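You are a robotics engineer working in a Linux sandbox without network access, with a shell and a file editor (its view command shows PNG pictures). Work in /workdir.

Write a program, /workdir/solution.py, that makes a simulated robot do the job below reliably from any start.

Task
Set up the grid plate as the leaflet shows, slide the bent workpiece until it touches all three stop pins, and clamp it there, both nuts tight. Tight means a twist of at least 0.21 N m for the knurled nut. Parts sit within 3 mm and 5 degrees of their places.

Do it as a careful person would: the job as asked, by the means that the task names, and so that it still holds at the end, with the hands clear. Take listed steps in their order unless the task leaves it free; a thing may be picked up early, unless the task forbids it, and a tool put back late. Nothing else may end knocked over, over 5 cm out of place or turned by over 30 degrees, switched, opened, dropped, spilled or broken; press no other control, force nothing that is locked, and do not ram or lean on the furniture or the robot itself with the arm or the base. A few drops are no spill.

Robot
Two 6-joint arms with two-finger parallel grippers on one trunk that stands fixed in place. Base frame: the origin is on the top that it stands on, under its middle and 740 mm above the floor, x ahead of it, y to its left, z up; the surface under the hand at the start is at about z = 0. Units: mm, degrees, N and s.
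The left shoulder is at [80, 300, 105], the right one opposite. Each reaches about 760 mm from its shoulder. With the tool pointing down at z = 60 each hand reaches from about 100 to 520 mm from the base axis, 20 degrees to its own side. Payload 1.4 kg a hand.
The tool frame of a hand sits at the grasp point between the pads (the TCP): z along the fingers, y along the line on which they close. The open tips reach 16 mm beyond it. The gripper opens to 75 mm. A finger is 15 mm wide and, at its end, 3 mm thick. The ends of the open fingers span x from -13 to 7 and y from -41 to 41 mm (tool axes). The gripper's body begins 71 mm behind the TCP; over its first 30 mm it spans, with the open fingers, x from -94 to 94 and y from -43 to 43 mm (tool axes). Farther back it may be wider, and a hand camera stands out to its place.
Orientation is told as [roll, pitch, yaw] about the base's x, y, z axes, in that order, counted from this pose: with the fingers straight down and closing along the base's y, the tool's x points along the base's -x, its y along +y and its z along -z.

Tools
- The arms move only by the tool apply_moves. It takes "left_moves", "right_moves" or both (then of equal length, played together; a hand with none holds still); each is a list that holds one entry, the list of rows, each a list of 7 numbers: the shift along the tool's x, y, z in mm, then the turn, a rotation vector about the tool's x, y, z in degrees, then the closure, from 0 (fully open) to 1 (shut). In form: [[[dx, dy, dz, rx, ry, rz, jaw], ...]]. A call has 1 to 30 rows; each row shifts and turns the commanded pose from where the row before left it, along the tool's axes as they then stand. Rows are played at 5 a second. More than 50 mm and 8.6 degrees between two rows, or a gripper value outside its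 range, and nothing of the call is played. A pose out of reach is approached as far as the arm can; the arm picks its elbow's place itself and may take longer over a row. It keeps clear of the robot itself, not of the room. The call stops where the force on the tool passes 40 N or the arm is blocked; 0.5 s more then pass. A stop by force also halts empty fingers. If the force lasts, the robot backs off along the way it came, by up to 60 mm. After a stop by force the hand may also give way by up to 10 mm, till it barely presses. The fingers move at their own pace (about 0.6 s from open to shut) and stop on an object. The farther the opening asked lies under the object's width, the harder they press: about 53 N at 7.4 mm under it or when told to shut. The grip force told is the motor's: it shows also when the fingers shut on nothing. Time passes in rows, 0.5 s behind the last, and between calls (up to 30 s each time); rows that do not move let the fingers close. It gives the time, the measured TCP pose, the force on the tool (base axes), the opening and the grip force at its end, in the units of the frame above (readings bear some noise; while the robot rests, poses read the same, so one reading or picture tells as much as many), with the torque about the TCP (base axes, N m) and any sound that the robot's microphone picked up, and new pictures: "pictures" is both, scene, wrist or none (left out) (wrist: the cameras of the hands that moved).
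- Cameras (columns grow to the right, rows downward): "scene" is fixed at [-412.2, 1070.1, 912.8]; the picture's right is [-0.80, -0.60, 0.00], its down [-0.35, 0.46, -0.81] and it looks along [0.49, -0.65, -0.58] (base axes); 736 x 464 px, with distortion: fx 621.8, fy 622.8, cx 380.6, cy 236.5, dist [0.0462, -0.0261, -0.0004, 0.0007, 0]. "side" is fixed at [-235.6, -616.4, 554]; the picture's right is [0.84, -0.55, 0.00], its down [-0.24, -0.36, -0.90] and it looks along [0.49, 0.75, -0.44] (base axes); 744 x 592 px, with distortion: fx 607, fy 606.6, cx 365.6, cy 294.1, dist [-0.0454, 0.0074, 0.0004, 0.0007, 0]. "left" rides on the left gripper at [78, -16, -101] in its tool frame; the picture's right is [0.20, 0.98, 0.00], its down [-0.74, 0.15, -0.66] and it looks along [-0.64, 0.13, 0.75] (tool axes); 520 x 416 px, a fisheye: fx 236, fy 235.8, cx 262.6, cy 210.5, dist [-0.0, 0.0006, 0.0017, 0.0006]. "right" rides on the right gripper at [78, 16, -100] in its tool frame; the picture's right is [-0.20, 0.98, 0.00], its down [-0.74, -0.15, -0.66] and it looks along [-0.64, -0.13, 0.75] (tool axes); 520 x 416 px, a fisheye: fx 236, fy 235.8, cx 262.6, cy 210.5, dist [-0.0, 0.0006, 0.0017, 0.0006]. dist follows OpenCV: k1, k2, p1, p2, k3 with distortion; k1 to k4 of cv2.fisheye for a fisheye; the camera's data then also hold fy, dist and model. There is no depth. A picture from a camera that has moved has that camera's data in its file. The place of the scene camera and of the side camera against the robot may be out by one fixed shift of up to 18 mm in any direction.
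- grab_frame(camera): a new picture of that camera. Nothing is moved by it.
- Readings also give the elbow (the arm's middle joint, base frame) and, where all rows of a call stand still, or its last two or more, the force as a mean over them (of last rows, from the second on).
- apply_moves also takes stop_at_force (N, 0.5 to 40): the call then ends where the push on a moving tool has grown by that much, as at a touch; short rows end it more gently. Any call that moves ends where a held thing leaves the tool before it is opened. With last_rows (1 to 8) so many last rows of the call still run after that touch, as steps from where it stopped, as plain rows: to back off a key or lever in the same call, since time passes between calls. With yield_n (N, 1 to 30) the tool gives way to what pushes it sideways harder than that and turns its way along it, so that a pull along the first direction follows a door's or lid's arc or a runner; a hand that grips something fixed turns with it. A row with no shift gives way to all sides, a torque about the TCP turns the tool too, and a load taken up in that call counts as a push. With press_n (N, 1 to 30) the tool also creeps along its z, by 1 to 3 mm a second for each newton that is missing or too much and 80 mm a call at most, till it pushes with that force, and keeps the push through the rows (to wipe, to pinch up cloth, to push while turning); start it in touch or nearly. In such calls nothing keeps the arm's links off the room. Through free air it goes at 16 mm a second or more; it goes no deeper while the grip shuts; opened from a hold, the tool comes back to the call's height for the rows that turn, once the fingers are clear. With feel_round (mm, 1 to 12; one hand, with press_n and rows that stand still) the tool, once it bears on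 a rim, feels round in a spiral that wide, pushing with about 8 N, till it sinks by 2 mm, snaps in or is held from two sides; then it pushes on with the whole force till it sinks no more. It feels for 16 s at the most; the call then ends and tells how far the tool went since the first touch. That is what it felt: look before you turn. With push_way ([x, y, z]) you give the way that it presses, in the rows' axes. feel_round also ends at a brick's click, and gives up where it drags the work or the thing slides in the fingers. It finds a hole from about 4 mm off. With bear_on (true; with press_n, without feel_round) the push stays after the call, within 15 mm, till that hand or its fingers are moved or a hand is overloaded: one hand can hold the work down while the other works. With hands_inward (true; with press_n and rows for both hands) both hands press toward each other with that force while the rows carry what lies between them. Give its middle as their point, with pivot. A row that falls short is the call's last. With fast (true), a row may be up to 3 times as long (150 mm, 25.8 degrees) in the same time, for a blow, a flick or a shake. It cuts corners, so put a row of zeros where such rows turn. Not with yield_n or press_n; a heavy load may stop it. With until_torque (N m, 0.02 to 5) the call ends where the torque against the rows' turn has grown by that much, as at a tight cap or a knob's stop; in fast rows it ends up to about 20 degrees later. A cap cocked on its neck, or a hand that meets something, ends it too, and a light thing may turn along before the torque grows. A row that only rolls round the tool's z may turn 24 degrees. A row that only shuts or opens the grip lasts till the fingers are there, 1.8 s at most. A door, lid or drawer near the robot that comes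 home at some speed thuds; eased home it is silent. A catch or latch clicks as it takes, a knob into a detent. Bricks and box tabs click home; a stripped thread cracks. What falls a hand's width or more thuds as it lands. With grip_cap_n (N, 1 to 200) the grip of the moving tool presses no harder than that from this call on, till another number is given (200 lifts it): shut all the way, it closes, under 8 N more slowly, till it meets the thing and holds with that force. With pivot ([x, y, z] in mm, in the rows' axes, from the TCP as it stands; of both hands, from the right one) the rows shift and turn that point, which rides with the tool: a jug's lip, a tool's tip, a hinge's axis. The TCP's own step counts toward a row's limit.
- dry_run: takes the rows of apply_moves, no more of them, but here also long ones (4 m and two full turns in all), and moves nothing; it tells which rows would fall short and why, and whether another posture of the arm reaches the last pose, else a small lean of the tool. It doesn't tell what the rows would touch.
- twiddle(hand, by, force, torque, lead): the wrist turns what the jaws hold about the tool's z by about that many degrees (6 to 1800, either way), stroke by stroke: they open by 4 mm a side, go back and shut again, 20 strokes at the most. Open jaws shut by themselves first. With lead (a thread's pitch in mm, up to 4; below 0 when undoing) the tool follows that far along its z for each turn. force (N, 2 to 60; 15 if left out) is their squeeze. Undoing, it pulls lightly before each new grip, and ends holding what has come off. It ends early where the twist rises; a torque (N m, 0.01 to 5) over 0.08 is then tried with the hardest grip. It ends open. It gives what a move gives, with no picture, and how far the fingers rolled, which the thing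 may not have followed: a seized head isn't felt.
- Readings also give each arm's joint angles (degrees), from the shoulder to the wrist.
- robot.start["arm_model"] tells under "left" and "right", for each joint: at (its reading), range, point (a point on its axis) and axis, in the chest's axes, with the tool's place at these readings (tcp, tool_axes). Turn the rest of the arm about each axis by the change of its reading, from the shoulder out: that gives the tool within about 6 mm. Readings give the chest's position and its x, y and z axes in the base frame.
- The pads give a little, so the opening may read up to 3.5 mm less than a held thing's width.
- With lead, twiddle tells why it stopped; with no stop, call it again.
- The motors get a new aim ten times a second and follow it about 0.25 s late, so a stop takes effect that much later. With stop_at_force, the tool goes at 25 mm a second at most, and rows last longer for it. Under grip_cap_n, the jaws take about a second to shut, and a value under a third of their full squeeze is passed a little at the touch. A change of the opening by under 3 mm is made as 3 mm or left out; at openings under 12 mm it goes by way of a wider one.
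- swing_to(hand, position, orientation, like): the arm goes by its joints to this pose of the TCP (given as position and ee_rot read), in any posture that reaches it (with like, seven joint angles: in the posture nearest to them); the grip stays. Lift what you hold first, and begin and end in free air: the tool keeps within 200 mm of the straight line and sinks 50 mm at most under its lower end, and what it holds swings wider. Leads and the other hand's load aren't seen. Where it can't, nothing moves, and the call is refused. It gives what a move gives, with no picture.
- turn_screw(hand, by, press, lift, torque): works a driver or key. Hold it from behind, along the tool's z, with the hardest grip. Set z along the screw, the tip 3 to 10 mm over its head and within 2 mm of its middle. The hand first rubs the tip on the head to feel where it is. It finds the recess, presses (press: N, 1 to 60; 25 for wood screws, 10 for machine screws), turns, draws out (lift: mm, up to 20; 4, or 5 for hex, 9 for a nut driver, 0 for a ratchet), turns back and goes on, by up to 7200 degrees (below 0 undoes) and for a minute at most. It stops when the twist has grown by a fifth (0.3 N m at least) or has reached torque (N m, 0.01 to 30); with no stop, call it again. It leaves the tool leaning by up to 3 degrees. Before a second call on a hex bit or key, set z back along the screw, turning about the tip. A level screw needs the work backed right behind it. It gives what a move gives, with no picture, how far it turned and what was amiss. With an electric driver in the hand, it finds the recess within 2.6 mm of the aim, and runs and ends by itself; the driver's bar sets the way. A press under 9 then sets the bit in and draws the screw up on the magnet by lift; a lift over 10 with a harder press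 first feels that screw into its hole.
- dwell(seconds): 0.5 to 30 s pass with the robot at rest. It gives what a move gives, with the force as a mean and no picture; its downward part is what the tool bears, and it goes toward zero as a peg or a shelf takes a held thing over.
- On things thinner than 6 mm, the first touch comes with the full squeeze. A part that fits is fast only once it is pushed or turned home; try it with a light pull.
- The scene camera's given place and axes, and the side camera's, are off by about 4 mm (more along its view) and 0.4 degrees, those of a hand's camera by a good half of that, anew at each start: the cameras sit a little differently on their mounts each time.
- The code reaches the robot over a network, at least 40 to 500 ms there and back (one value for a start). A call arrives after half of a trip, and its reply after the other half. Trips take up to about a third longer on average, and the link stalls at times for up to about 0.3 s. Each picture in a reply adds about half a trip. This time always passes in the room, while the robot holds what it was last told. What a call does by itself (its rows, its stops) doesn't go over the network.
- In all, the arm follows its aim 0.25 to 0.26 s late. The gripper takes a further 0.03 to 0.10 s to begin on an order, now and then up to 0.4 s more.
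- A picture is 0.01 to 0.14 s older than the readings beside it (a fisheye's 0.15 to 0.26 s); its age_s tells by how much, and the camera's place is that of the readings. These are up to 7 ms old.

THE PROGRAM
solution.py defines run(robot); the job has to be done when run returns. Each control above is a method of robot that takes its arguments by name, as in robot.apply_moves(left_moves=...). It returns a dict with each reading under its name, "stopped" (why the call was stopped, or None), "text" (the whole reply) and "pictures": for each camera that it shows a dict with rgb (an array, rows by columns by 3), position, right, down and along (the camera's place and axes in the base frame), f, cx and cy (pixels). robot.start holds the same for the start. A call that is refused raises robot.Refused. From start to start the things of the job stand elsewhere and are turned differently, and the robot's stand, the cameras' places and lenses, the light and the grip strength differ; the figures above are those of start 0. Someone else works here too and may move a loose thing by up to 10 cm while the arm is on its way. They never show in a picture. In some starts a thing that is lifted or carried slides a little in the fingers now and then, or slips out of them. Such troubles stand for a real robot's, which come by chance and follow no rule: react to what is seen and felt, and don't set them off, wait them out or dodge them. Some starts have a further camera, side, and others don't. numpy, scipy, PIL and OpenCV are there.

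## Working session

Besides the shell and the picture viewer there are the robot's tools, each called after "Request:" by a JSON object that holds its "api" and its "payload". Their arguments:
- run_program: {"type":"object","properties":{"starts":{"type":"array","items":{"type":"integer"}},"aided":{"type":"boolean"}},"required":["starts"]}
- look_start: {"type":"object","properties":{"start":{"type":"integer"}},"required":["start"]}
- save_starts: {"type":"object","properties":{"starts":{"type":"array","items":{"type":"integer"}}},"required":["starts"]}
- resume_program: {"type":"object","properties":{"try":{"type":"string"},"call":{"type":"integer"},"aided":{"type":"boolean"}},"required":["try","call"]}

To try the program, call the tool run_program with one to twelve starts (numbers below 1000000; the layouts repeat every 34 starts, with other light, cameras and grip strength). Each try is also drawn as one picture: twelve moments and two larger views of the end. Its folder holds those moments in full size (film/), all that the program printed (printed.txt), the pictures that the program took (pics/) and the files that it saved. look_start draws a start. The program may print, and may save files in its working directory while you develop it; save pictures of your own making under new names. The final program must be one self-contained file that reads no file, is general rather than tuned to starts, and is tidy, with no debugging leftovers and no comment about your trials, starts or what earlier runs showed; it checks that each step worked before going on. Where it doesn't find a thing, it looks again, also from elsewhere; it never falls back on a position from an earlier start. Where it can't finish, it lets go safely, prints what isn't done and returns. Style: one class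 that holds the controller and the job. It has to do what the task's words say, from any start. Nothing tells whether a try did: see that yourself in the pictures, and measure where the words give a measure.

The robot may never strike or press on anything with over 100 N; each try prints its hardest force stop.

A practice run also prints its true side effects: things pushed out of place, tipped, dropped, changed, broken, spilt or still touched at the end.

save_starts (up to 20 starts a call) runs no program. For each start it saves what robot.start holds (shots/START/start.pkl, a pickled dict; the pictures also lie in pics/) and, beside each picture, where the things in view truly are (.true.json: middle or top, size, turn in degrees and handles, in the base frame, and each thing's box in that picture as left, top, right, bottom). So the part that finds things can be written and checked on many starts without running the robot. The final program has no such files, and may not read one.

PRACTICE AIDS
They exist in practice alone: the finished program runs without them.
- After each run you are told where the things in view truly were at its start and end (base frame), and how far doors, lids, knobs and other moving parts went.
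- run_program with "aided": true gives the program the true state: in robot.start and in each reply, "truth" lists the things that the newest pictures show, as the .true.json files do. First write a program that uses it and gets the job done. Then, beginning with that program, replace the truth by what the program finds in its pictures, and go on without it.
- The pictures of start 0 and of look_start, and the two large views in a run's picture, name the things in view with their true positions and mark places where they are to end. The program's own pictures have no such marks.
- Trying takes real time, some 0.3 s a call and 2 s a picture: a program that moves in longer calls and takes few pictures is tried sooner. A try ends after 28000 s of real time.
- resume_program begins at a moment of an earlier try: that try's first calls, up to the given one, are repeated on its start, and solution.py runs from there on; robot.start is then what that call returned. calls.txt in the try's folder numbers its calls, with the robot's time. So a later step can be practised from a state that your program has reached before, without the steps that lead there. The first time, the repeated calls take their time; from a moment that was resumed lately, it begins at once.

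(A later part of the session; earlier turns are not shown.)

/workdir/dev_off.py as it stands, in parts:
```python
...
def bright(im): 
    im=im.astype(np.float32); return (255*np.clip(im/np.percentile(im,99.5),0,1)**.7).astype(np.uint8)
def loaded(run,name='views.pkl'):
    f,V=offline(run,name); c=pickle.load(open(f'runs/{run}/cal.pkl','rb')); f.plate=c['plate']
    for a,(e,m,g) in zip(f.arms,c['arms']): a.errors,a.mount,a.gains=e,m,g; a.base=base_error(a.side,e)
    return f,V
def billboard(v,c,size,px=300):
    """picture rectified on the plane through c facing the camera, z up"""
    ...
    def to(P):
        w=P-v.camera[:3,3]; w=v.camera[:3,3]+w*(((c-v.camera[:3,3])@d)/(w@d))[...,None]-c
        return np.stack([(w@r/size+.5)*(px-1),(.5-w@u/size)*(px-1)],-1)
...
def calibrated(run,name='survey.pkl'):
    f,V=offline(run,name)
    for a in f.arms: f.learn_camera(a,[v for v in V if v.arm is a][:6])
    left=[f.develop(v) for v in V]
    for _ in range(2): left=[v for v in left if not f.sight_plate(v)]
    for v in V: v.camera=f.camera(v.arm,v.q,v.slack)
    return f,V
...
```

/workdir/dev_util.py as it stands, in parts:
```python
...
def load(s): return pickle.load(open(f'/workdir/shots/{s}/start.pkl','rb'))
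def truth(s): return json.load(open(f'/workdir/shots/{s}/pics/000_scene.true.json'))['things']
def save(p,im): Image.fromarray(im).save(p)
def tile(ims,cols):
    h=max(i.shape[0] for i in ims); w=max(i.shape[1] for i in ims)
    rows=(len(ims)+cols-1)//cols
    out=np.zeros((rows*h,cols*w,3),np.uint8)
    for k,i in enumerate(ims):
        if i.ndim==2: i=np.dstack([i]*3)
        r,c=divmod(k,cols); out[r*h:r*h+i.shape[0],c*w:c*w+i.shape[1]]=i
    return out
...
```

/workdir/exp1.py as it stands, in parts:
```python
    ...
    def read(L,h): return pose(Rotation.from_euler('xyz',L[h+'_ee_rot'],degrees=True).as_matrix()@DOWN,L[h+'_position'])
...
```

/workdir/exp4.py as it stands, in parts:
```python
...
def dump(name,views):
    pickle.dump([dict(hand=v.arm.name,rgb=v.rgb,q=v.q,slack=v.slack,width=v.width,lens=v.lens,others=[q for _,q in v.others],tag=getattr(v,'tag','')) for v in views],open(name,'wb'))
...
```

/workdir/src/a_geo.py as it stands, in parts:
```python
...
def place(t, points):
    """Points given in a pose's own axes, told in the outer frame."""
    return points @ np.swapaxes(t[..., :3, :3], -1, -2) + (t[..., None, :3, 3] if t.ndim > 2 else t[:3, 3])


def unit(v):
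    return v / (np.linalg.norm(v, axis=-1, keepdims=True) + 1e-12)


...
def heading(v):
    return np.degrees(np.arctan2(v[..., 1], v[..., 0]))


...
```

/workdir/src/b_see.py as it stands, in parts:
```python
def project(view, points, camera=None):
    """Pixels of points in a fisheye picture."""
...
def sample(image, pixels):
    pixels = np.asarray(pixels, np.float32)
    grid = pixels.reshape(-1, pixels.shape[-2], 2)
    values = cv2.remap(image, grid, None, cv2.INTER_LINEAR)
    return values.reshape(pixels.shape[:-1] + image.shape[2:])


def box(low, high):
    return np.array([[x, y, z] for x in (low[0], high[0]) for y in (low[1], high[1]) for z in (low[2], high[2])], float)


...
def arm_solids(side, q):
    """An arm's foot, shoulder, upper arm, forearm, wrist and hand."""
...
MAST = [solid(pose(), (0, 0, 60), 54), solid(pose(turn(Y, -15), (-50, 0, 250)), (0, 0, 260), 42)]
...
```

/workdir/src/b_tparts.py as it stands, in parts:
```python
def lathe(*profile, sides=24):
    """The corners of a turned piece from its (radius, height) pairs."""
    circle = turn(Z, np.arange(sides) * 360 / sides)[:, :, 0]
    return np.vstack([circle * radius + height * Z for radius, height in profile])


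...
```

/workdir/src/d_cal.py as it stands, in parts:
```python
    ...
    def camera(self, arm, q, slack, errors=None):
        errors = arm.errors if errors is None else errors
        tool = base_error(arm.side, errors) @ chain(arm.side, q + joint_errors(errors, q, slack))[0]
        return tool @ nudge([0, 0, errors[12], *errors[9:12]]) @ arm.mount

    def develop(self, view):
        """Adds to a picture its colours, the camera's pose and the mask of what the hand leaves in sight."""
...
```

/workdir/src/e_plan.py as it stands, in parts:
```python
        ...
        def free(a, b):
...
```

```bash
cd /workdir && cat src/e_plan.py exp4.py dev_off.py dev_util.py; ls runs runs/011_start29
```

```text
    # ---- Planning

    def obstacles(self, arm, ignore=()):
        """Everything that an arm has to keep clear of, but for the bench top, the plate and its own links."""
        shapes = MAST + self.furniture
        for other in self.arms:
            if other is not arm:
                shapes += arm_solids(other.side, self.joints(other))
        if self.plate is not None:
            shapes += [solid(self.plate @ pose(position=GRID[name]), (0, 0, STUD_HEIGHT), 4) for name in STUDS]
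        for part in self.parts:
            if not any(part is other for other in ignore) and not part.carried:
                shapes += part_solids(part)
        return shapes

    def clearance(self, arm, q, width, shapes, load=None):
        """For each row of joint angles, the gap to the bench top or the plate, and that to all else."""
        tool, joints = self.tool(arm, q), chain(arm.side, q)[1]
        balls = hand_balls(width) if load is None else np.vstack([hand_balls(width), load])
        points, radii = place(tool, balls[:, :3]), balls[:, 3]
        beside = np.min([(gap(link, points) - radii).min(1) for link in arm_solids(arm.side, q)[:3]], 0)
        links = [joints[:, 2] + (joints[:, 3] - joints[:, 2]) * share for share in (0, 0.25, 0.5, 0.75, 1)]
        links += [joints[:, 1] + (joints[:, 2] - joints[:, 1]) * share for share in (0.5, 0.75)] + [joints[:, 4]]
        links, thick = np.stack(links, 1), np.array([55, 55, 52, 48, 42, 48, 48, 45])
        below = np.minimum((points[..., 2] - radii).min(1), (links[..., 2] - thick).min(1))
        if self.plate is not None:
            below = np.minimum(below, (gap(self.plate_solid(), points) - radii).min(1))
        middle = place(tool, np.array([[0, 0, -70.0]]))
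        span = np.linalg.norm(balls[:, :3] - [0, 0, -70], axis=1).max() + 60
        for shape in shapes:
            near = gap(shape, middle)[:, 0] < span
            beside = np.minimum(beside, (gap(shape, links) - thick).min(1))
            if near.any():
                beside[near] = np.minimum(beside[near], (gap(shape, points[near]) - radii).min(1))
        return below, beside

    def plate_solid(self):
        return solid(shifted(self.plate, -PLATE_TOP * Z), (*PLATE_HALF, PLATE_TOP))

    def reachable(self, arm, q, spare=2.0):
        read = q - arm.errors[:6]
        with np.errstate(invalid="ignore"):
            return ((read > JOINT_LOW + spare) & (read < JOINT_HIGH - spare)).all(-1) & (q[..., 2] > -62)

    def route(self, arm, goal):
        """Stations of a free way by the joints to a goal, or None."""
        start, shapes = self.joints(arm), self.obstacles(arm)
        width = max(arm.width, 75 * (1 - arm.jaw))
        load = arm.held and load_balls(arm.held)
        ends = np.minimum(*self.clearance(arm, np.array([start, goal]), width, shapes, load))
        known = {}

        def free(a, b):
            key = a.tobytes() + b.tobytes()
            if key not in known:
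                q = np.linspace(a, b, int(np.abs((b - a) * [2, 2, 2, 1.4, 1, 0.6]).max() / 4) + 2)
                away = [np.abs((q - end) * [5, 5, 5, 4, 3, 1]).max(1) for end in (start, goal)]
                need = np.minimum(TRAVEL_GAP, np.minimum(ends[0] + 0.15 * away[0], ends[1] + 0.15 * away[1]) - 1.5)
                known[key] = self.reachable(arm, q[1:-1], 0).all() and (
                    np.minimum(*self.clearance(arm, q, width, shapes, load)) > need).all()
            return known[key]

        def ways_up(q):
            lifts = [q + [0, -lean, -bend, 0, 0, 0] for lean, bend in ((4, 3), (10, 3), (5, 14), (22, 0))]
            return lifts + [np.array([q[0], -12, 14, -12, q[4] / 2, q[5]]), np.array([q[0], -12, 14, -30, 0, q[5]])]

        options = [[]] + [[q] for q in ways_up(start) + ways_up(goal)]
        options += [[a, b] for a in ways_up(start) for b in ways_up(goal)]
        options.sort(key=lambda via: effort(np.diff([start, *via, goal], axis=0)).sum())
        for via in options:
            stations = [start, *via, goal]
            if all(free(a, b) for a, b in zip(stations, stations[1:])):
                return stations[1:]
        return None

    def travel(self, arm, goal):
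        """Takes an arm to joint angles through free air. Tells whether it got there."""
        stations = self.route(arm, goal)
        if stations is None or self.play([(arm, self.sweep(arm, stations))]):
            return False
        return np.abs(self.joints(arm) - goal).max() < 3

    def park(self, arm):
        goal = mirrored(arm.side, PARK)
        return np.abs(self.joints(arm) - goal).max() < 3 or self.travel(arm, goal)

    def view_poses(self, arm, target, distance, rate):
        """Free poses from which a hand's camera sees a point, best first. rate(lines of sight, joints) is their cost."""
        turns = np.array(np.meshgrid(np.arange(-180, 180, 15), np.arange(-60, 36, 12), np.arange(-45, 46, 15))).reshape(3, -1)
        rotations = turn(Z, turns[0]) @ turn(Y, turns[1]) @ turn(X, turns[2]) @ DOWN
        spot = place(arm.mount, distance * unit(np.array([0, -0.42, 1])))
        tools = pose(rotations, target - rotations @ spot)
        q = self.solve(arm, tools)
        good = self.reachable(arm, q, 4)
        q, eyes = q[good], (tools[good] @ arm.mount)[:, :3, 3]
        order = np.argsort(rate(unit(target - eyes), q) + 0.1 * effort(q - self.joints(arm)))
        shapes, load = self.obstacles(arm), arm.held and load_balls(arm.held)
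        for batch in np.split(order, range(24, len(order), 24)):
            room = np.minimum(*self.clearance(arm, q[batch], 75 * (1 - arm.jaw), shapes, load))
            sight = np.linspace(eyes[batch], target - 45 * unit(target - eyes[batch]), 12, axis=1)
            open_view = np.min([gap(shape, sight).min(1) for shape in shapes + arm_solids(arm.side, q[batch])[:3]], 0)
            yield from q[batch[(room > 12) & (open_view > 10)]]

    def look_at(self, arm, target, distances, rate):
        """A picture of a point from a fitting pose, or None."""
        for distance in distances:
            for _, q in zip(range(4), self.view_poses(arm, target, distance, rate)):
                if self.travel(arm, q):
                    return self.develop(self.look(arm))
        return None
import pickle
def dump(name,views):
    pickle.dump([dict(hand=v.arm.name,rgb=v.rgb,q=v.q,slack=v.slack,width=v.width,lens=v.lens,others=[q for _,q in v.others],tag=getattr(v,'tag','')) for v in views],open(name,'wb'))
def run(robot):
    f=Fixturer(robot); views=[]; pickle.dump(robot.start,open('start.pkl','wb'))
    things=TRUTH
    for t in things:
        at=pose(turn(Z,t['yaw']),t['centre']); h=np.array(t['size'])/2
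        if t['name']=='leaflet':
            n=turn(Z,t['yaw'])[:,1]; n=n*np.sign(n[0]); F=pose(turn(Z,heading(n)),np.array(t['centre'])*[1,1,0]-96*n)
            f.furniture.append(solid(F@pose(turn(Y,32))@pose(position=(40,0,156)),(45,215,160)))
        else: f.furniture.append(solid(at,h))
    for q in SURVEY:
        goals=[(a,mirrored(a.side,q)) for a in f.arms]; n=max(len(f.sweep(a,[g])) for a,g in goals)
        f.play([(a,f.sweep(a,[g],n)) for a,g in goals]); views+=[f.look(a) for a in f.arms]
    for a in f.arms: f.learn_camera(a,[v for v in views if v.arm is a])
    left=[f.develop(v) for v in views]
    for _ in range(2): left=[v for v in left if not f.sight_plate(v)]
    for a in f.arms: f.park(a)
    for a in f.arms:
        for k in range(4):
            seen=np.array([s.q for s in a.sightings]+[a.q])
            v=f.look_at(a,f.plate[:3,3],(230,300,380),lambda d,q:-np.linalg.norm((q[:,None]-seen)*[1,1.5,1.5,1,1,.4],axis=2).min(1)/30+4*np.maximum(0,d[:,2]+.8)+np.abs(q[:,4])/40)
            if v is None: print('no view'); continue
            before=f.camera(a,v.q,v.slack); fix=f.sight_plate(v); v.tag='plate'; views.append(v)
            if fix: print(a.name,len(fix.holes),round(fix.miss,2),(place(before@np.linalg.inv(fix.camera),fix.pivot[:3,3])-place(f.plate,fix.pivot[:3,3])).round(1),end='; ')
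        f.park(a)
    print(); 
    for i in TARGETS:
        t=things[i]; c=np.array(t['centre']); a=min(f.arms,key=lambda a:abs(np.hypot(c[0]-60,c[1]-300*a.side)-330))
        for o in f.arms:
            if o is not a: f.park(o)
        big=t['size'][0]>100
        for off,az in ((0,0),(35,0),(75,t['yaw']),(75,t['yaw']+90))[:4 if big or 'strap' in t['name'] else 3]:
            ws=[np.array([np.sin(np.radians(off))*np.cos(np.radians(z)),np.sin(np.radians(off))*np.sin(np.radians(z)),-np.cos(np.radians(off))]) for z in ((az,az+180) if off>60 and (big or 'strap' in t['name']) else range(0,360,15))]
            v=f.look_at(a,c,(170,200) if big else (135,155,180),lambda d,q:np.degrees(np.arccos(np.clip((d@np.array(ws).T).max(1),-1,1)))/8)
            if v is None: print('none',t['name'],off); continue
            v.tag=i; views.append(v)
    f.park(f.arms[0]); a=f.arms[1]
    for tg in ([100,300,150],[0,0,120]):
        v=f.look_at(a,np.array(tg,float)+[60,-60,0],(330,) if tg[1] else (250,),lambda d,q:5*np.abs(d[:,2])+3*np.abs(d[:,0]))
        if v: v.tag='robot'; views.append(v)
    dump('views.pkl',views); pickle.dump(dict(plate=f.plate,arms=[(a.errors,a.mount,a.gains) for a in f.arms]),open('cal.pkl','wb'))
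    rng=np.random.default_rng(0)
    for k in range(5):
        G=pose(turn(Z,rng.uniform(-40,40))@turn(Y,rng.uniform(-25,0))@DOWN,[rng.uniform(230,350),rng.uniform(-400,-150),110])
        f.travel(a,f.solve(a,G)); e=[]
        for d in ([0,0,0],[1,0,0],[0,0,-4]):
            G=shifted(G,d); t0=f.reply['t']; ok=f.settle(a,G); e.append(f"{ok} {np.linalg.norm((f.tool(a)[:3,3]-G[:3,3])[:2]):.1f} {f.reply['t']-t0:.0f}s")
        print(e)
import pickle,glob,time,sys
from dev_util import save,tile,truth
def source(): return ''.join(open(f).read() for f in sorted(glob.glob('/workdir/src/[a-y]_*.py')))
exec(source())
np.set_printoptions(suppress=True,linewidth=180,precision=2)
def offline(run,name='survey.pkl'):
    f=Fixturer(Record(start=pickle.load(open(f'runs/{run}/start.pkl','rb')))); return f,views_of(f,run,name)
def views_of(f,run,name):
    A={a.name:a for a in f.arms}
    return [Record(**{**d,'arm':A[d['hand']],'others':list(zip(f.arms,d['others']))}) for d in pickle.load(open(f'runs/{run}/{name}','rb'))]
def bright(im): 
    im=im.astype(np.float32); return (255*np.clip(im/np.percentile(im,99.5),0,1)**.7).astype(np.uint8)
def loaded(run,name='views.pkl'):
    f,V=offline(run,name); c=pickle.load(open(f'runs/{run}/cal.pkl','rb')); f.plate=c['plate']
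    for a,(e,m,g) in zip(f.arms,c['arms']): a.errors,a.mount,a.gains=e,m,g; a.base=base_error(a.side,e)
    return f,V
def billboard(v,c,size,px=300):
    """picture rectified on the plane through c facing the camera, z up"""
    d=unit(c-v.camera[:3,3]); r=unit(np.cross(d,Z)) if abs(d[2])<.97 else unit(np.cross(d,X)); u=np.cross(r,d); a=np.linspace(-.5,.5,px)*size
    uv=project(v,c+a[None,:,None]*r-a[:,None,None]*u).astype(np.float32)
    im=cv2.remap((v.rgb*v.arm.gains).astype(np.float32),uv,None,cv2.INTER_CUBIC)
    def to(P):
        w=P-v.camera[:3,3]; w=v.camera[:3,3]+w*(((c-v.camera[:3,3])@d)/(w@d))[...,None]-c
        return np.stack([(w@r/size+.5)*(px-1),(.5-w@u/size)*(px-1)],-1)
    return (255*np.clip(im/max(60,np.percentile(im,99.5)),0,1)**.65).astype(np.uint8),to,np.degrees(np.arccos(-d[2]))

def calibrated(run,name='survey.pkl'):
    f,V=offline(run,name)
    for a in f.arms: f.learn_camera(a,[v for v in V if v.arm is a][:6])
    left=[f.develop(v) for v in V]
    for _ in range(2): left=[v for v in left if not f.sight_plate(v)]
    for v in V: v.camera=f.camera(v.arm,v.q,v.slack)
    return f,V
def overlay(v,kind,at,size=None,px=300,text=''):
    P=np.vstack([c for _,c in kind.pieces]); c=place(at,(P.min(0)+P.max(0))/2); size=size or np.linalg.norm(np.ptp(P,axis=0))*1.05+6
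    im,to,off=billboard(v,c,size,px); im=im.copy()
    for col,pts,pix,n in outline(v,kind,at):
        for p in to(pts): cv2.circle(im,(int(p[0]*8),int(p[1]*8)),7,(255,0,255),-1,cv2.LINE_AA,3)
    cv2.putText(im,f'{off:.0f}deg '+text,(3,12),0,.4,(255,255,0)); return im
SHORT={'rest pad':'pad','stop pin':'pin','spacer sleeve':'sleeve','knurled nut':'nut','clamp strap':'strap','bent steel workpiece':'workpiece'}
import pickle, json, numpy as np, cv2
from PIL import Image
def load(s): return pickle.load(open(f'/workdir/shots/{s}/start.pkl','rb'))
def truth(s): return json.load(open(f'/workdir/shots/{s}/pics/000_scene.true.json'))['things']
def save(p,im): Image.fromarray(im).save(p)
def tile(ims,cols):
    h=max(i.shape[0] for i in ims); w=max(i.shape[1] for i in ims)
    rows=(len(ims)+cols-1)//cols
    out=np.zeros((rows*h,cols*w,3),np.uint8)
    for k,i in enumerate(ims):
        if i.ndim==2: i=np.dstack([i]*3)
        r,c=divmod(k,cols); out[r*h:r*h+i.shape[0],c*w:c*w+i.shape[1]]=i
    return out
def proj(c,P):
    P=np.asarray(P,float); d=P-np.asarray(c['position'])
    x=d@np.asarray(c['right']); y=d@np.asarray(c['down']); z=d@np.asarray(c['along']); k=c['dist']
    if c['model']=='fisheye':
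        r=np.hypot(x,y)+1e-9; th=np.arctan2(r,z); t2=th*th
        s=th*(1+t2*(k[0]+t2*(k[1]+t2*(k[2]+t2*k[3]))))/r; u=x*s; v=y*s
    else:
        x=x/z;y=y/z;r2=x*x+y*y; g=1+r2*(k[0]+r2*(k[1]+r2*k[4]))
        u=x*g+2*k[2]*x*y+k[3]*(r2+2*x*x); v=y*g+k[2]*(r2+2*y*y)+2*k[3]*x*y
    return np.stack([c['f']*u+c['cx'],c['fy']*v+c['cy']],-1)
def rect(c,o,u,v,w,h,s,interp=cv2.INTER_CUBIC):
    a,b=np.meshgrid((np.arange(w)-w/2)*s,(np.arange(h)-h/2)*s)
    uv=proj(c,np.asarray(o)+a[...,None]*np.asarray(u)+b[...,None]*np.asarray(v)).astype(np.float32)
    return cv2.remap(c['rgb'],uv[...,0],uv[...,1],interp)
def rep(run,i): return pickle.load(open(f'/workdir/runs/{run}/rep{i:03d}.pkl','rb'))
def top(c,z=0,x0=-100,x1=800,y0=-750,y1=850,s=2.0,grid=True):
    w=int((y1-y0)/s); h=int((x1-x0)/s)
    im=rect(c,[(x0+x1)/2,(y0+y1)/2,z],[0,-1,0],[-1,0,0],w,h,s,cv2.INTER_LINEAR).copy()
    if grid:
        for y in range(-700,801,100):
            u=int((y1-y)/s); cv2.line(im,(u,0),(u,8),(255,255,0)); cv2.putText(im,str(y),(u-12,20),0,0.35,(255,255,0))
        for x in range(0,801,100):
            v=int((x1-x)/s); cv2.line(im,(0,v),(8,v),(255,255,0)); cv2.putText(im,str(x),(10,v+4),0,0.35,(255,255,0))
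    return im
def plot(series,w=1500,h=170):
    im=np.full((h,w,3),255,np.uint8); lo=min(np.min(s) for s in series); hi=max(np.max(s) for s in series)+1e-9
    for s,c in zip(series,[(0,0,0),(255,0,0),(0,0,255),(0,160,0),(200,0,200)]):
        P=np.c_[40+np.arange(len(s))*(w-50)/max(1,len(s)-1),h-8-(np.asarray(s)-lo)/(hi-lo)*(h-16)].astype(int)
        cv2.polylines(im,[P],False,c,1,cv2.LINE_AA)
        for p in P: cv2.circle(im,tuple(p),2,c,-1)
    cv2.putText(im,f'{hi:.2f}',(0,12),0,.4,(0,0,0)); cv2.putText(im,f'{lo:.2f}',(0,h-4),0,.4,(0,0,0)); im[-1]=128
    return im
runs:
003_start4
004_start0
005_start0
006_start19
007_start19
008_start0
008_start19
008_start4
008_start5
009_start0
009_start12
009_start2
009_start25
009_start29
009_start3
010_start0
011_start29

runs/011_start29:
cal.pkl
calls.txt
film
film.png
pics
printed.txt
solution.py
start.pkl
views.pkl
```

View /workdir/start0/pics/000_scene.png

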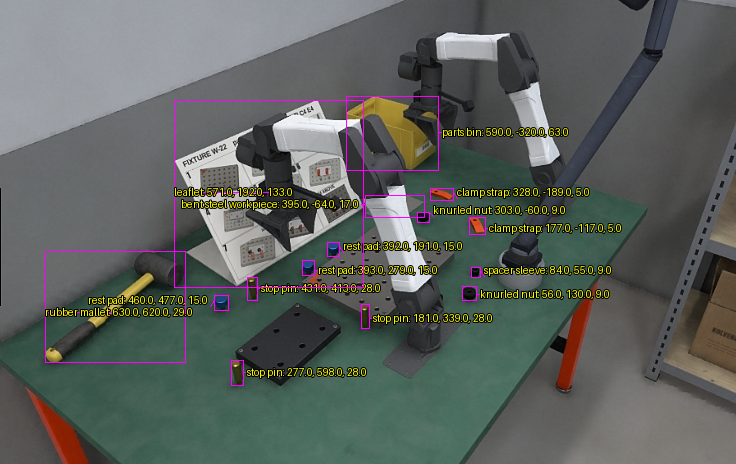

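```bash
cd /workdir && python -c "
from dev_util import *
for t in truth(3): print({k:v for k,v in t.items() if k!='box'})
import os
print(os.listdir('shots/3/pics'))
print(json.load(open('shots/3/pics/000_scene.true.json')).keys())
s=load(3); print(s.keys())
"; cat runs/011_start29/printed.txt | head -40; tail -5 runs/011_start29/calls.txt | cut -c1-300
```

```text
{'name': 'rest pad', 'centre': [331.0, 783.0, 15.0], 'size': [26.0, 26.0, 29.0], 'yaw': -77.0, 'tilt': 180, 'foot_top_z': [0.0, 29.0]}
{'name': 'rest pad', 'centre': [343.0, 724.0, 15.0], 'size': [26.0, 26.0, 29.0], 'yaw': -130.0, 'tilt': 0, 'foot_top_z': [0.0, 29.0]}
{'name': 'rest pad', 'centre': [90.0, 495.0, 15.0], 'size': [26.0, 26.0, 29.0], 'yaw': -56.0, 'tilt': 0, 'foot_top_z': [0.0, 29.0]}
{'name': 'stop pin', 'centre': [474.0, 453.0, 28.0], 'size': [16.0, 16.0, 56.0], 'yaw': 156.0, 'tilt': 0, 'foot_top_z': [0.0, 56.0]}
{'name': 'stop pin', 'centre': [279.0, 691.0, 8.0], 'size': [16.0, 16.0, 56.0], 'yaw': -174.0, 'tilt': 90, 'foot_top_z': [-2.0, 17.0]}
{'name': 'stop pin', 'centre': [442.0, 298.0, 28.0], 'size': [16.0, 16.0, 56.0], 'yaw': 150.0, 'tilt': 0, 'foot_top_z': [0.0, 56.0]}
{'name': 'bent steel workpiece', 'centre': [338.0, -193.0, 17.0], 'size': [140.0, 90.0, 34.0], 'yaw': -14.0, 'tilt': 0, 'foot_top_z': [0.0, 34.0]}
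{'name': 'spacer sleeve', 'centre': [161.0, 122.0, 9.0], 'size': [19.0, 18.0, 17.0], 'yaw': 58.0, 'tilt': 0, 'foot_top_z': [0.0, 17.0]}
{'name': 'clamp strap', 'centre': [146.0, 220.0, 5.0], 'size': [22.0, 59.0, 10.0], 'yaw': -147.0, 'tilt': 0, 'foot_top_z': [0.0, 10.0]}
{'name': 'spacer sleeve', 'centre': [124.0, -171.0, 9.0], 'size': [19.0, 18.0, 17.0], 'yaw': 87.0, 'tilt': 0, 'foot_top_z': [0.0, 17.0]}
{'name': 'clamp strap', 'centre': [307.0, -49.0, 5.0], 'size': [22.0, 59.0, 10.0], 'yaw': 65.0, 'tilt': 0, 'foot_top_z': [0.0, 10.0]}
{'name': 'knurled nut', 'centre': [156.0, 322.0, 9.0], 'size': [30.0, 30.0, 17.0], 'yaw': 102.0, 'tilt': 0, 'foot_top_z': [0.0, 17.0]}
{'name': 'knurled nut', 'centre': [51.0, 76.0, 9.0], 'size': [30.0, 30.0, 17.0], 'yaw': 122.0, 'tilt': 0, 'foot_top_z': [0.0, 17.0]}
{'name': 'leaflet', 'centre': [624.0, 199.0, 133.0], 'size': [420.0, 193.0, 265.0], 'yaw': -102.0, 'tilt': 0, 'foot_top_z': [0.0, 265.0]}
{'name': 'parts bin', 'centre': [640.0, -220.0, 63.0], 'size': [150.0, 235.0, 125.0], 'yaw': -87.0, 'tilt': 0, 'foot_top_z': [0.0, 125.0], 'handles': [[526.0, -226.0, 65.0]]}
['000_scene.png', '000_left.json', '000_left.png', '000_side.true.json', '000_scene.json', '000_scene.true.json', '000_right.true.json', '000_right.png', '000_left.true.json', '000_side.json', '000_right.json', '000_side.png']
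dict_keys(['time_s', 'things'])
dict_keys(['stopped', 'text', 't', 'left_position', 'left_ee_rot', 'left_wrist_force', 'left_wrist_torque', 'left_width', 'left_gripper_force', 'left_joint angles', 'left_elbow', 'right_position', 'right_ee_rot', 'right_wrist_force', 'right_wrist_torque', 'right_width', 'right_gripper_force', 'right_joint angles', 'right_elbow', 'chest position', 'chest axes', 'pictures', 'arm_model'])
left 27 0.17 [2.9 4.1 1.5]; left 30 0.16 [ 0.8 -2.9 -0.6]; left 29 0.17 [ 0.1 -0.6 -1.3]; left 26 0.17 [ 0.1 -1.  -0.2]; right 30 0.19 [ 2.5 -1.1 -1.1]; right 27 0.12 [ 0.9  2.7 -0.7]; right 28 0.2 [2.3 1.6 0.9]; 
['True 0.5 3s', 'True 0.5 0s', 'True 0.4 4s']
['True 0.5 0s', 'True 0.5 1s', 'True 0.4 1s']
['True 0.4 0s', 'True 0.5 4s', 'True 0.1 1s']
['True 0.5 1s', 'True 0.5 1s', 'True 0.2 1s']
['True 0.4 1s', 'True 0.5 2s', 'True 0.1 2s']
131 303.6 s apply_moves
132 304.6 s apply_moves
133 305.6 s apply_moves
134 306.7 s apply_moves
135 307.7 s apply_moves
```

```bash
cd /workdir && cat > t_rob.py <<'E'
exec(open('dev_off.py').read())
f,V=loaded('011_start29')
ims=[]
def draw(v,shapes):
    im=cv2.resize(bright(v.rgb),None,fx=1.6,fy=1.6,interpolation=cv2.INTER_CUBIC)
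    for s in shapes:
        if s.radius: P=lathe((s.radius,-s.half[2]),(s.radius,s.half[2]))
        else:
            B=box(-s.half,s.half); P=np.vstack([np.linspace(a,b,12) for a in B for b in B if (a!=b).sum()==1])
        for p in project(v,place(s.at,P))*1.6+.3: cv2.circle(im,(int(p[0]),int(p[1])),1,(255,0,255),-1)
    return im
for v in V:
    if v.tag=='robot':
        f.develop(v); o=v.others[0]; print(v.camera[:3,3],o[1]); ims.append(draw(v,arm_solids(1,o[1])+MAST))
for k in (11,):
    v=V[k]; f.develop(v); o=v.others[0]; ims.append(draw(v,arm_solids(1,o[1])+MAST+arm_solids(-1,v.q)[:3]))
save('tmp/a.png',tile(ims,2))
E
python t_rob.py
```

```text
Traceback (most recent call last):
  File "/workdir/t_rob.py", line 2, in <module>
    f,V=loaded('011_start29')
        ~~~~~~^^^^^^^^^^^^^^^
  File "<string>", line 15, in loaded
  File "<string>", line 142, in base_error
  File "<string>", line 63, in nudge
  File "scipy/spatial/transform/_rotation.pyx", line 1280, in scipy.spatial.transform._rotation.Rotation.from_rotvec
ValueError: Expected `rot_vec` to have shape (3,) or (N, 3), got (1,)
```

View /workdir/tmp/a.png

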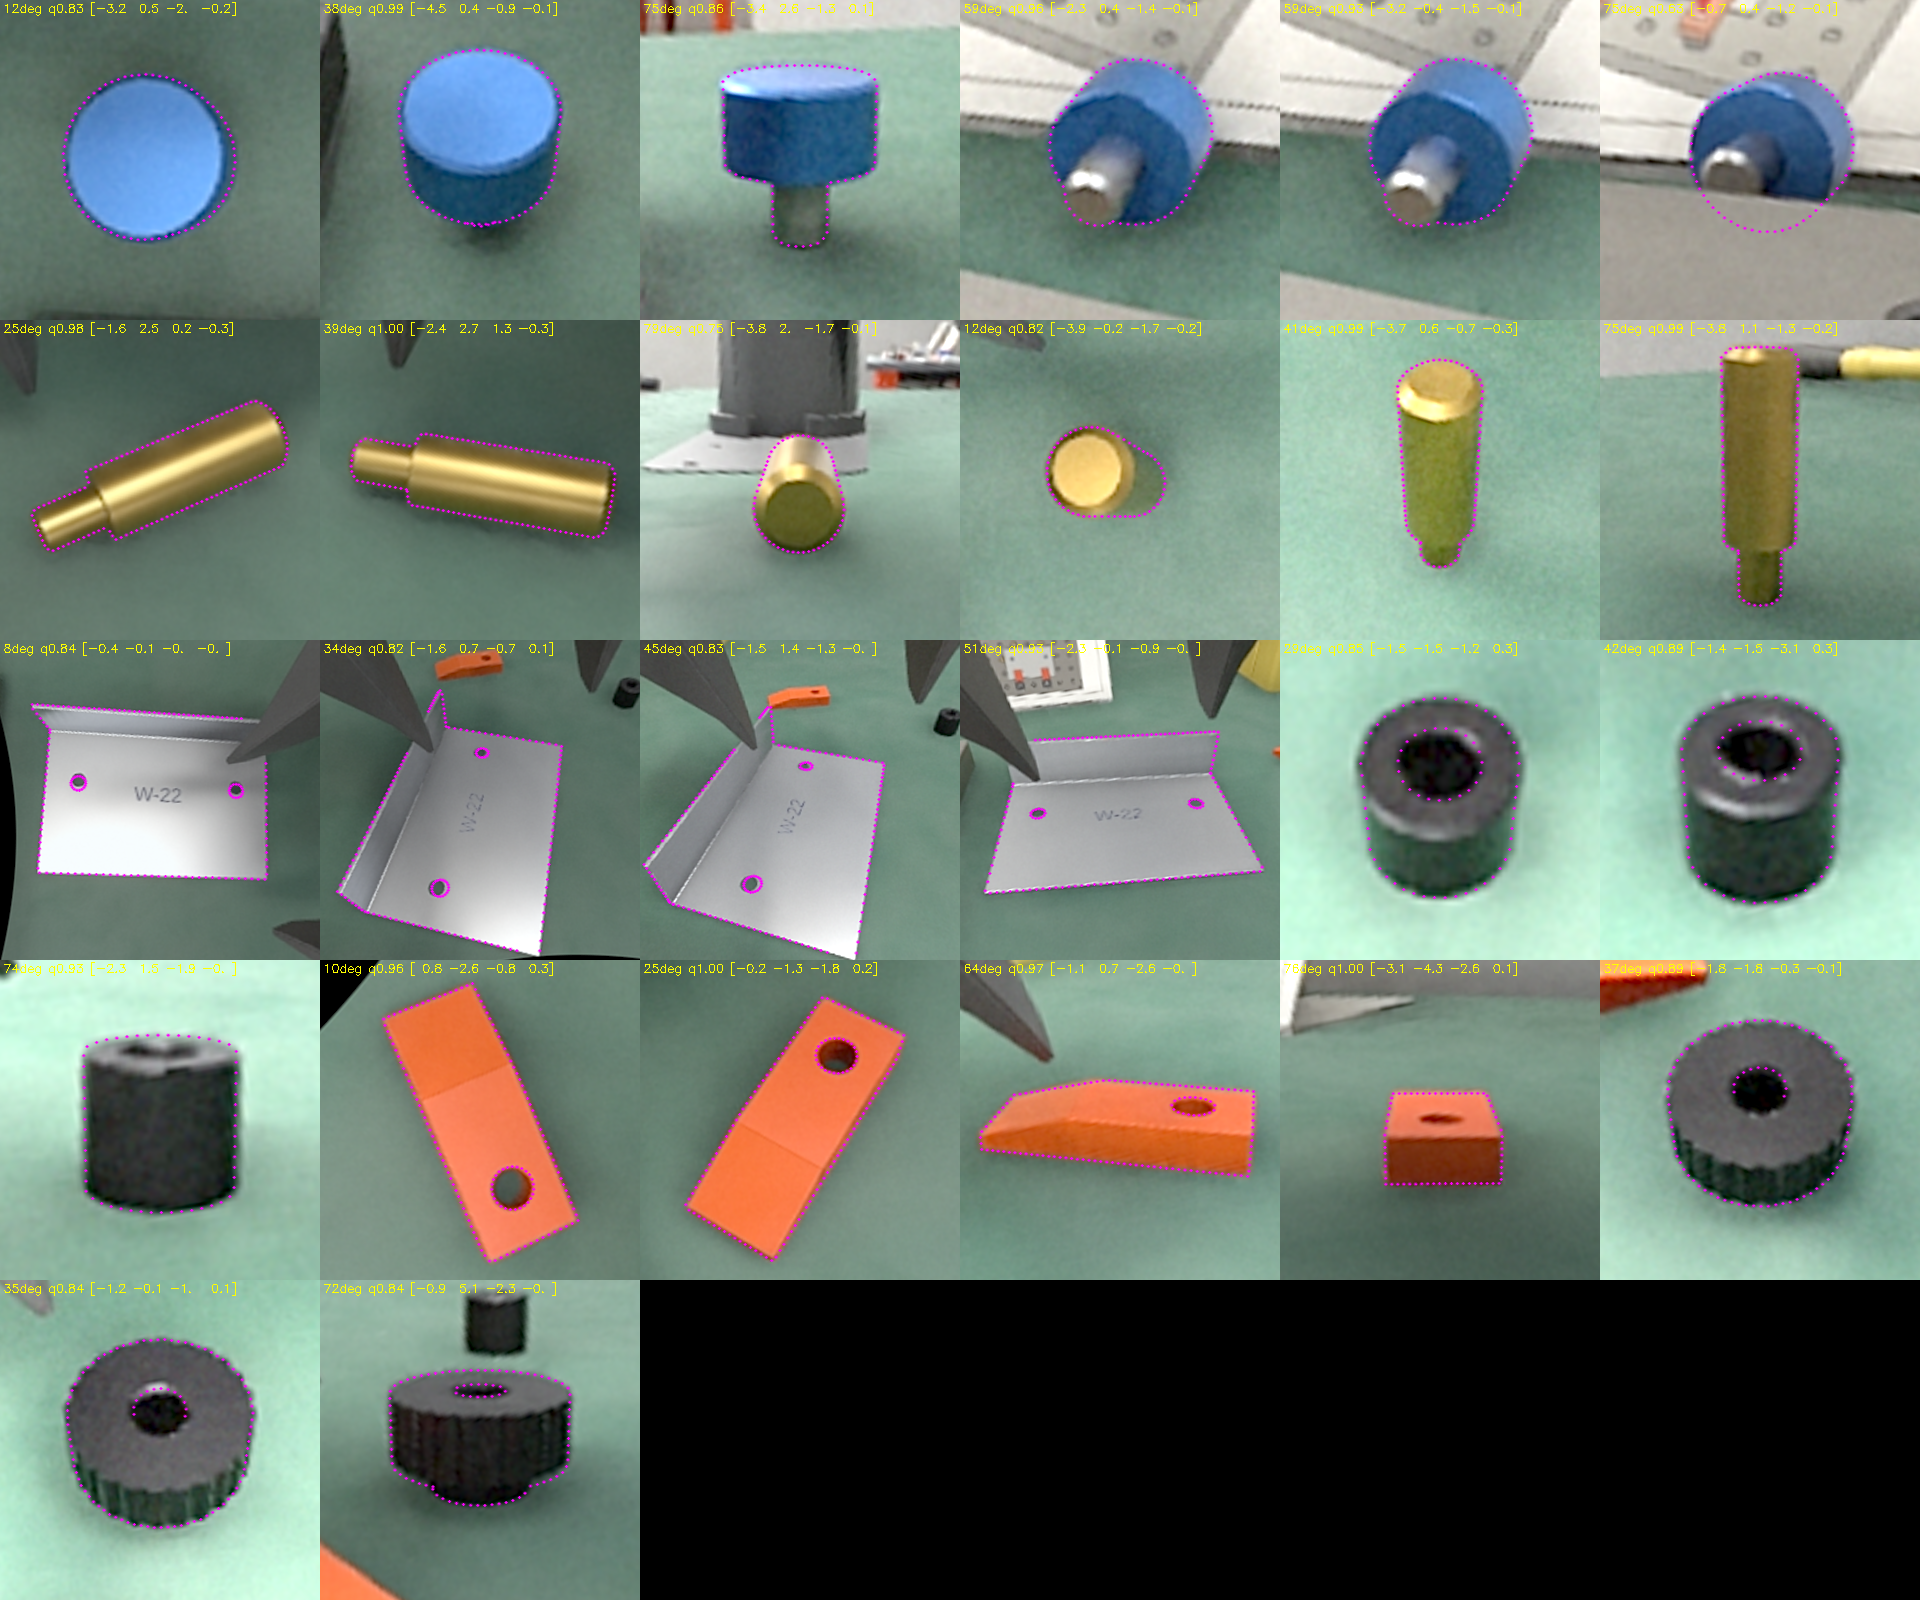

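```bash
cd /workdir && sed -i "s/f,V=loaded('011_start29')/f,V=calibrated('011_start29','views.pkl')/" t_rob.py && time python t_rob.py
```

```text
[130.81 -97.86 161.97] [ 58.55  -0.1    9.08 -15.17  -0.38  -1.64]
real	0m12.025s
user	0m18.386s
sys	0m0.428s
```

View /workdir/tmp/a.png

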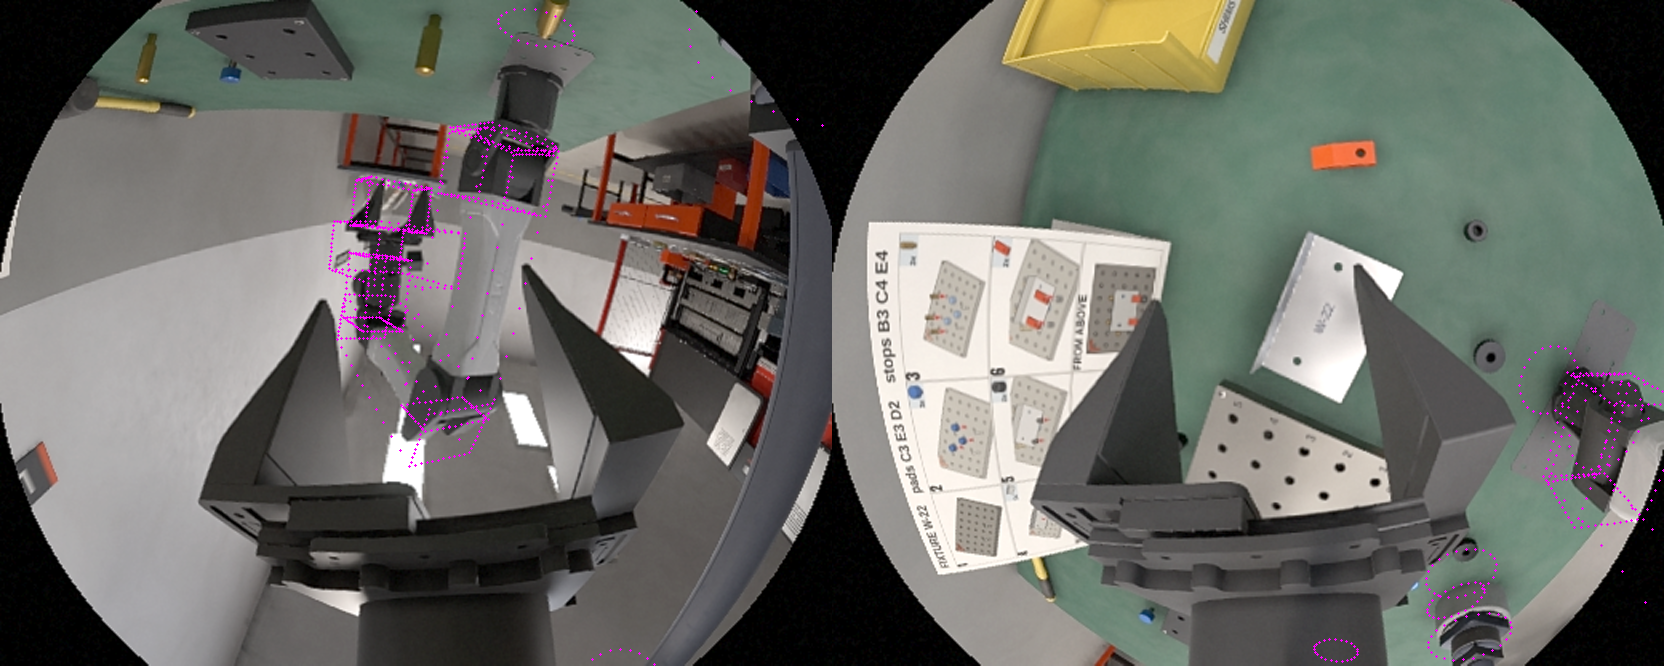

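```bash
cd /workdir && cat > t_rob.py <<'E'
exec(open('dev_off.py').read())
f,V=calibrated('011_start29','views.pkl')
pickle.dump(dict(plate=f.plate,arms=[(a.errors,a.mount,a.gains) for a in f.arms]),open('runs/011_start29/cal.pkl','wb'))
ims=[]
for c,n in (([60,300,70.],2),([60,-300,70.],1),([0,0,90.],3)):
    c=np.array(c); S=[]
    for v in V:
        d=unit(c-v.camera[:3,3]); P=c+box([-40,-40,-70],[40,40,70])
        S.append(sample(v.free.astype(np.float32),project(v,P)).mean()*2-abs(d[2])-np.linalg.norm(c-v.camera[:3,3])/600)
    for k in np.argsort(S)[::-1][:n]:
        v=V[k]; im,to,off=billboard(v,c,240,400); im=im.copy()
        for r,z in ((38,0),(35,60),(50,105),(50,140)) if c[0] else ((54,0),(54,40),(40,100),(40,160)):
            for p in to(lathe((r,z),sides=48)+c*[1,1,0]): cv2.circle(im,(int(p[0]),int(p[1])),1,(255,0,255),-1)
        cv2.putText(im,f'{off:.0f} {heading(c-v.camera[:3,3]):.0f} q1={[round(q[0]) for _,q in v.others]}',(3,12),0,.4,(255,255,0)); ims.append(im)
save('tmp/a.png',tile(ims,3))
E
python t_rob.py
```

```text
(no output)
```

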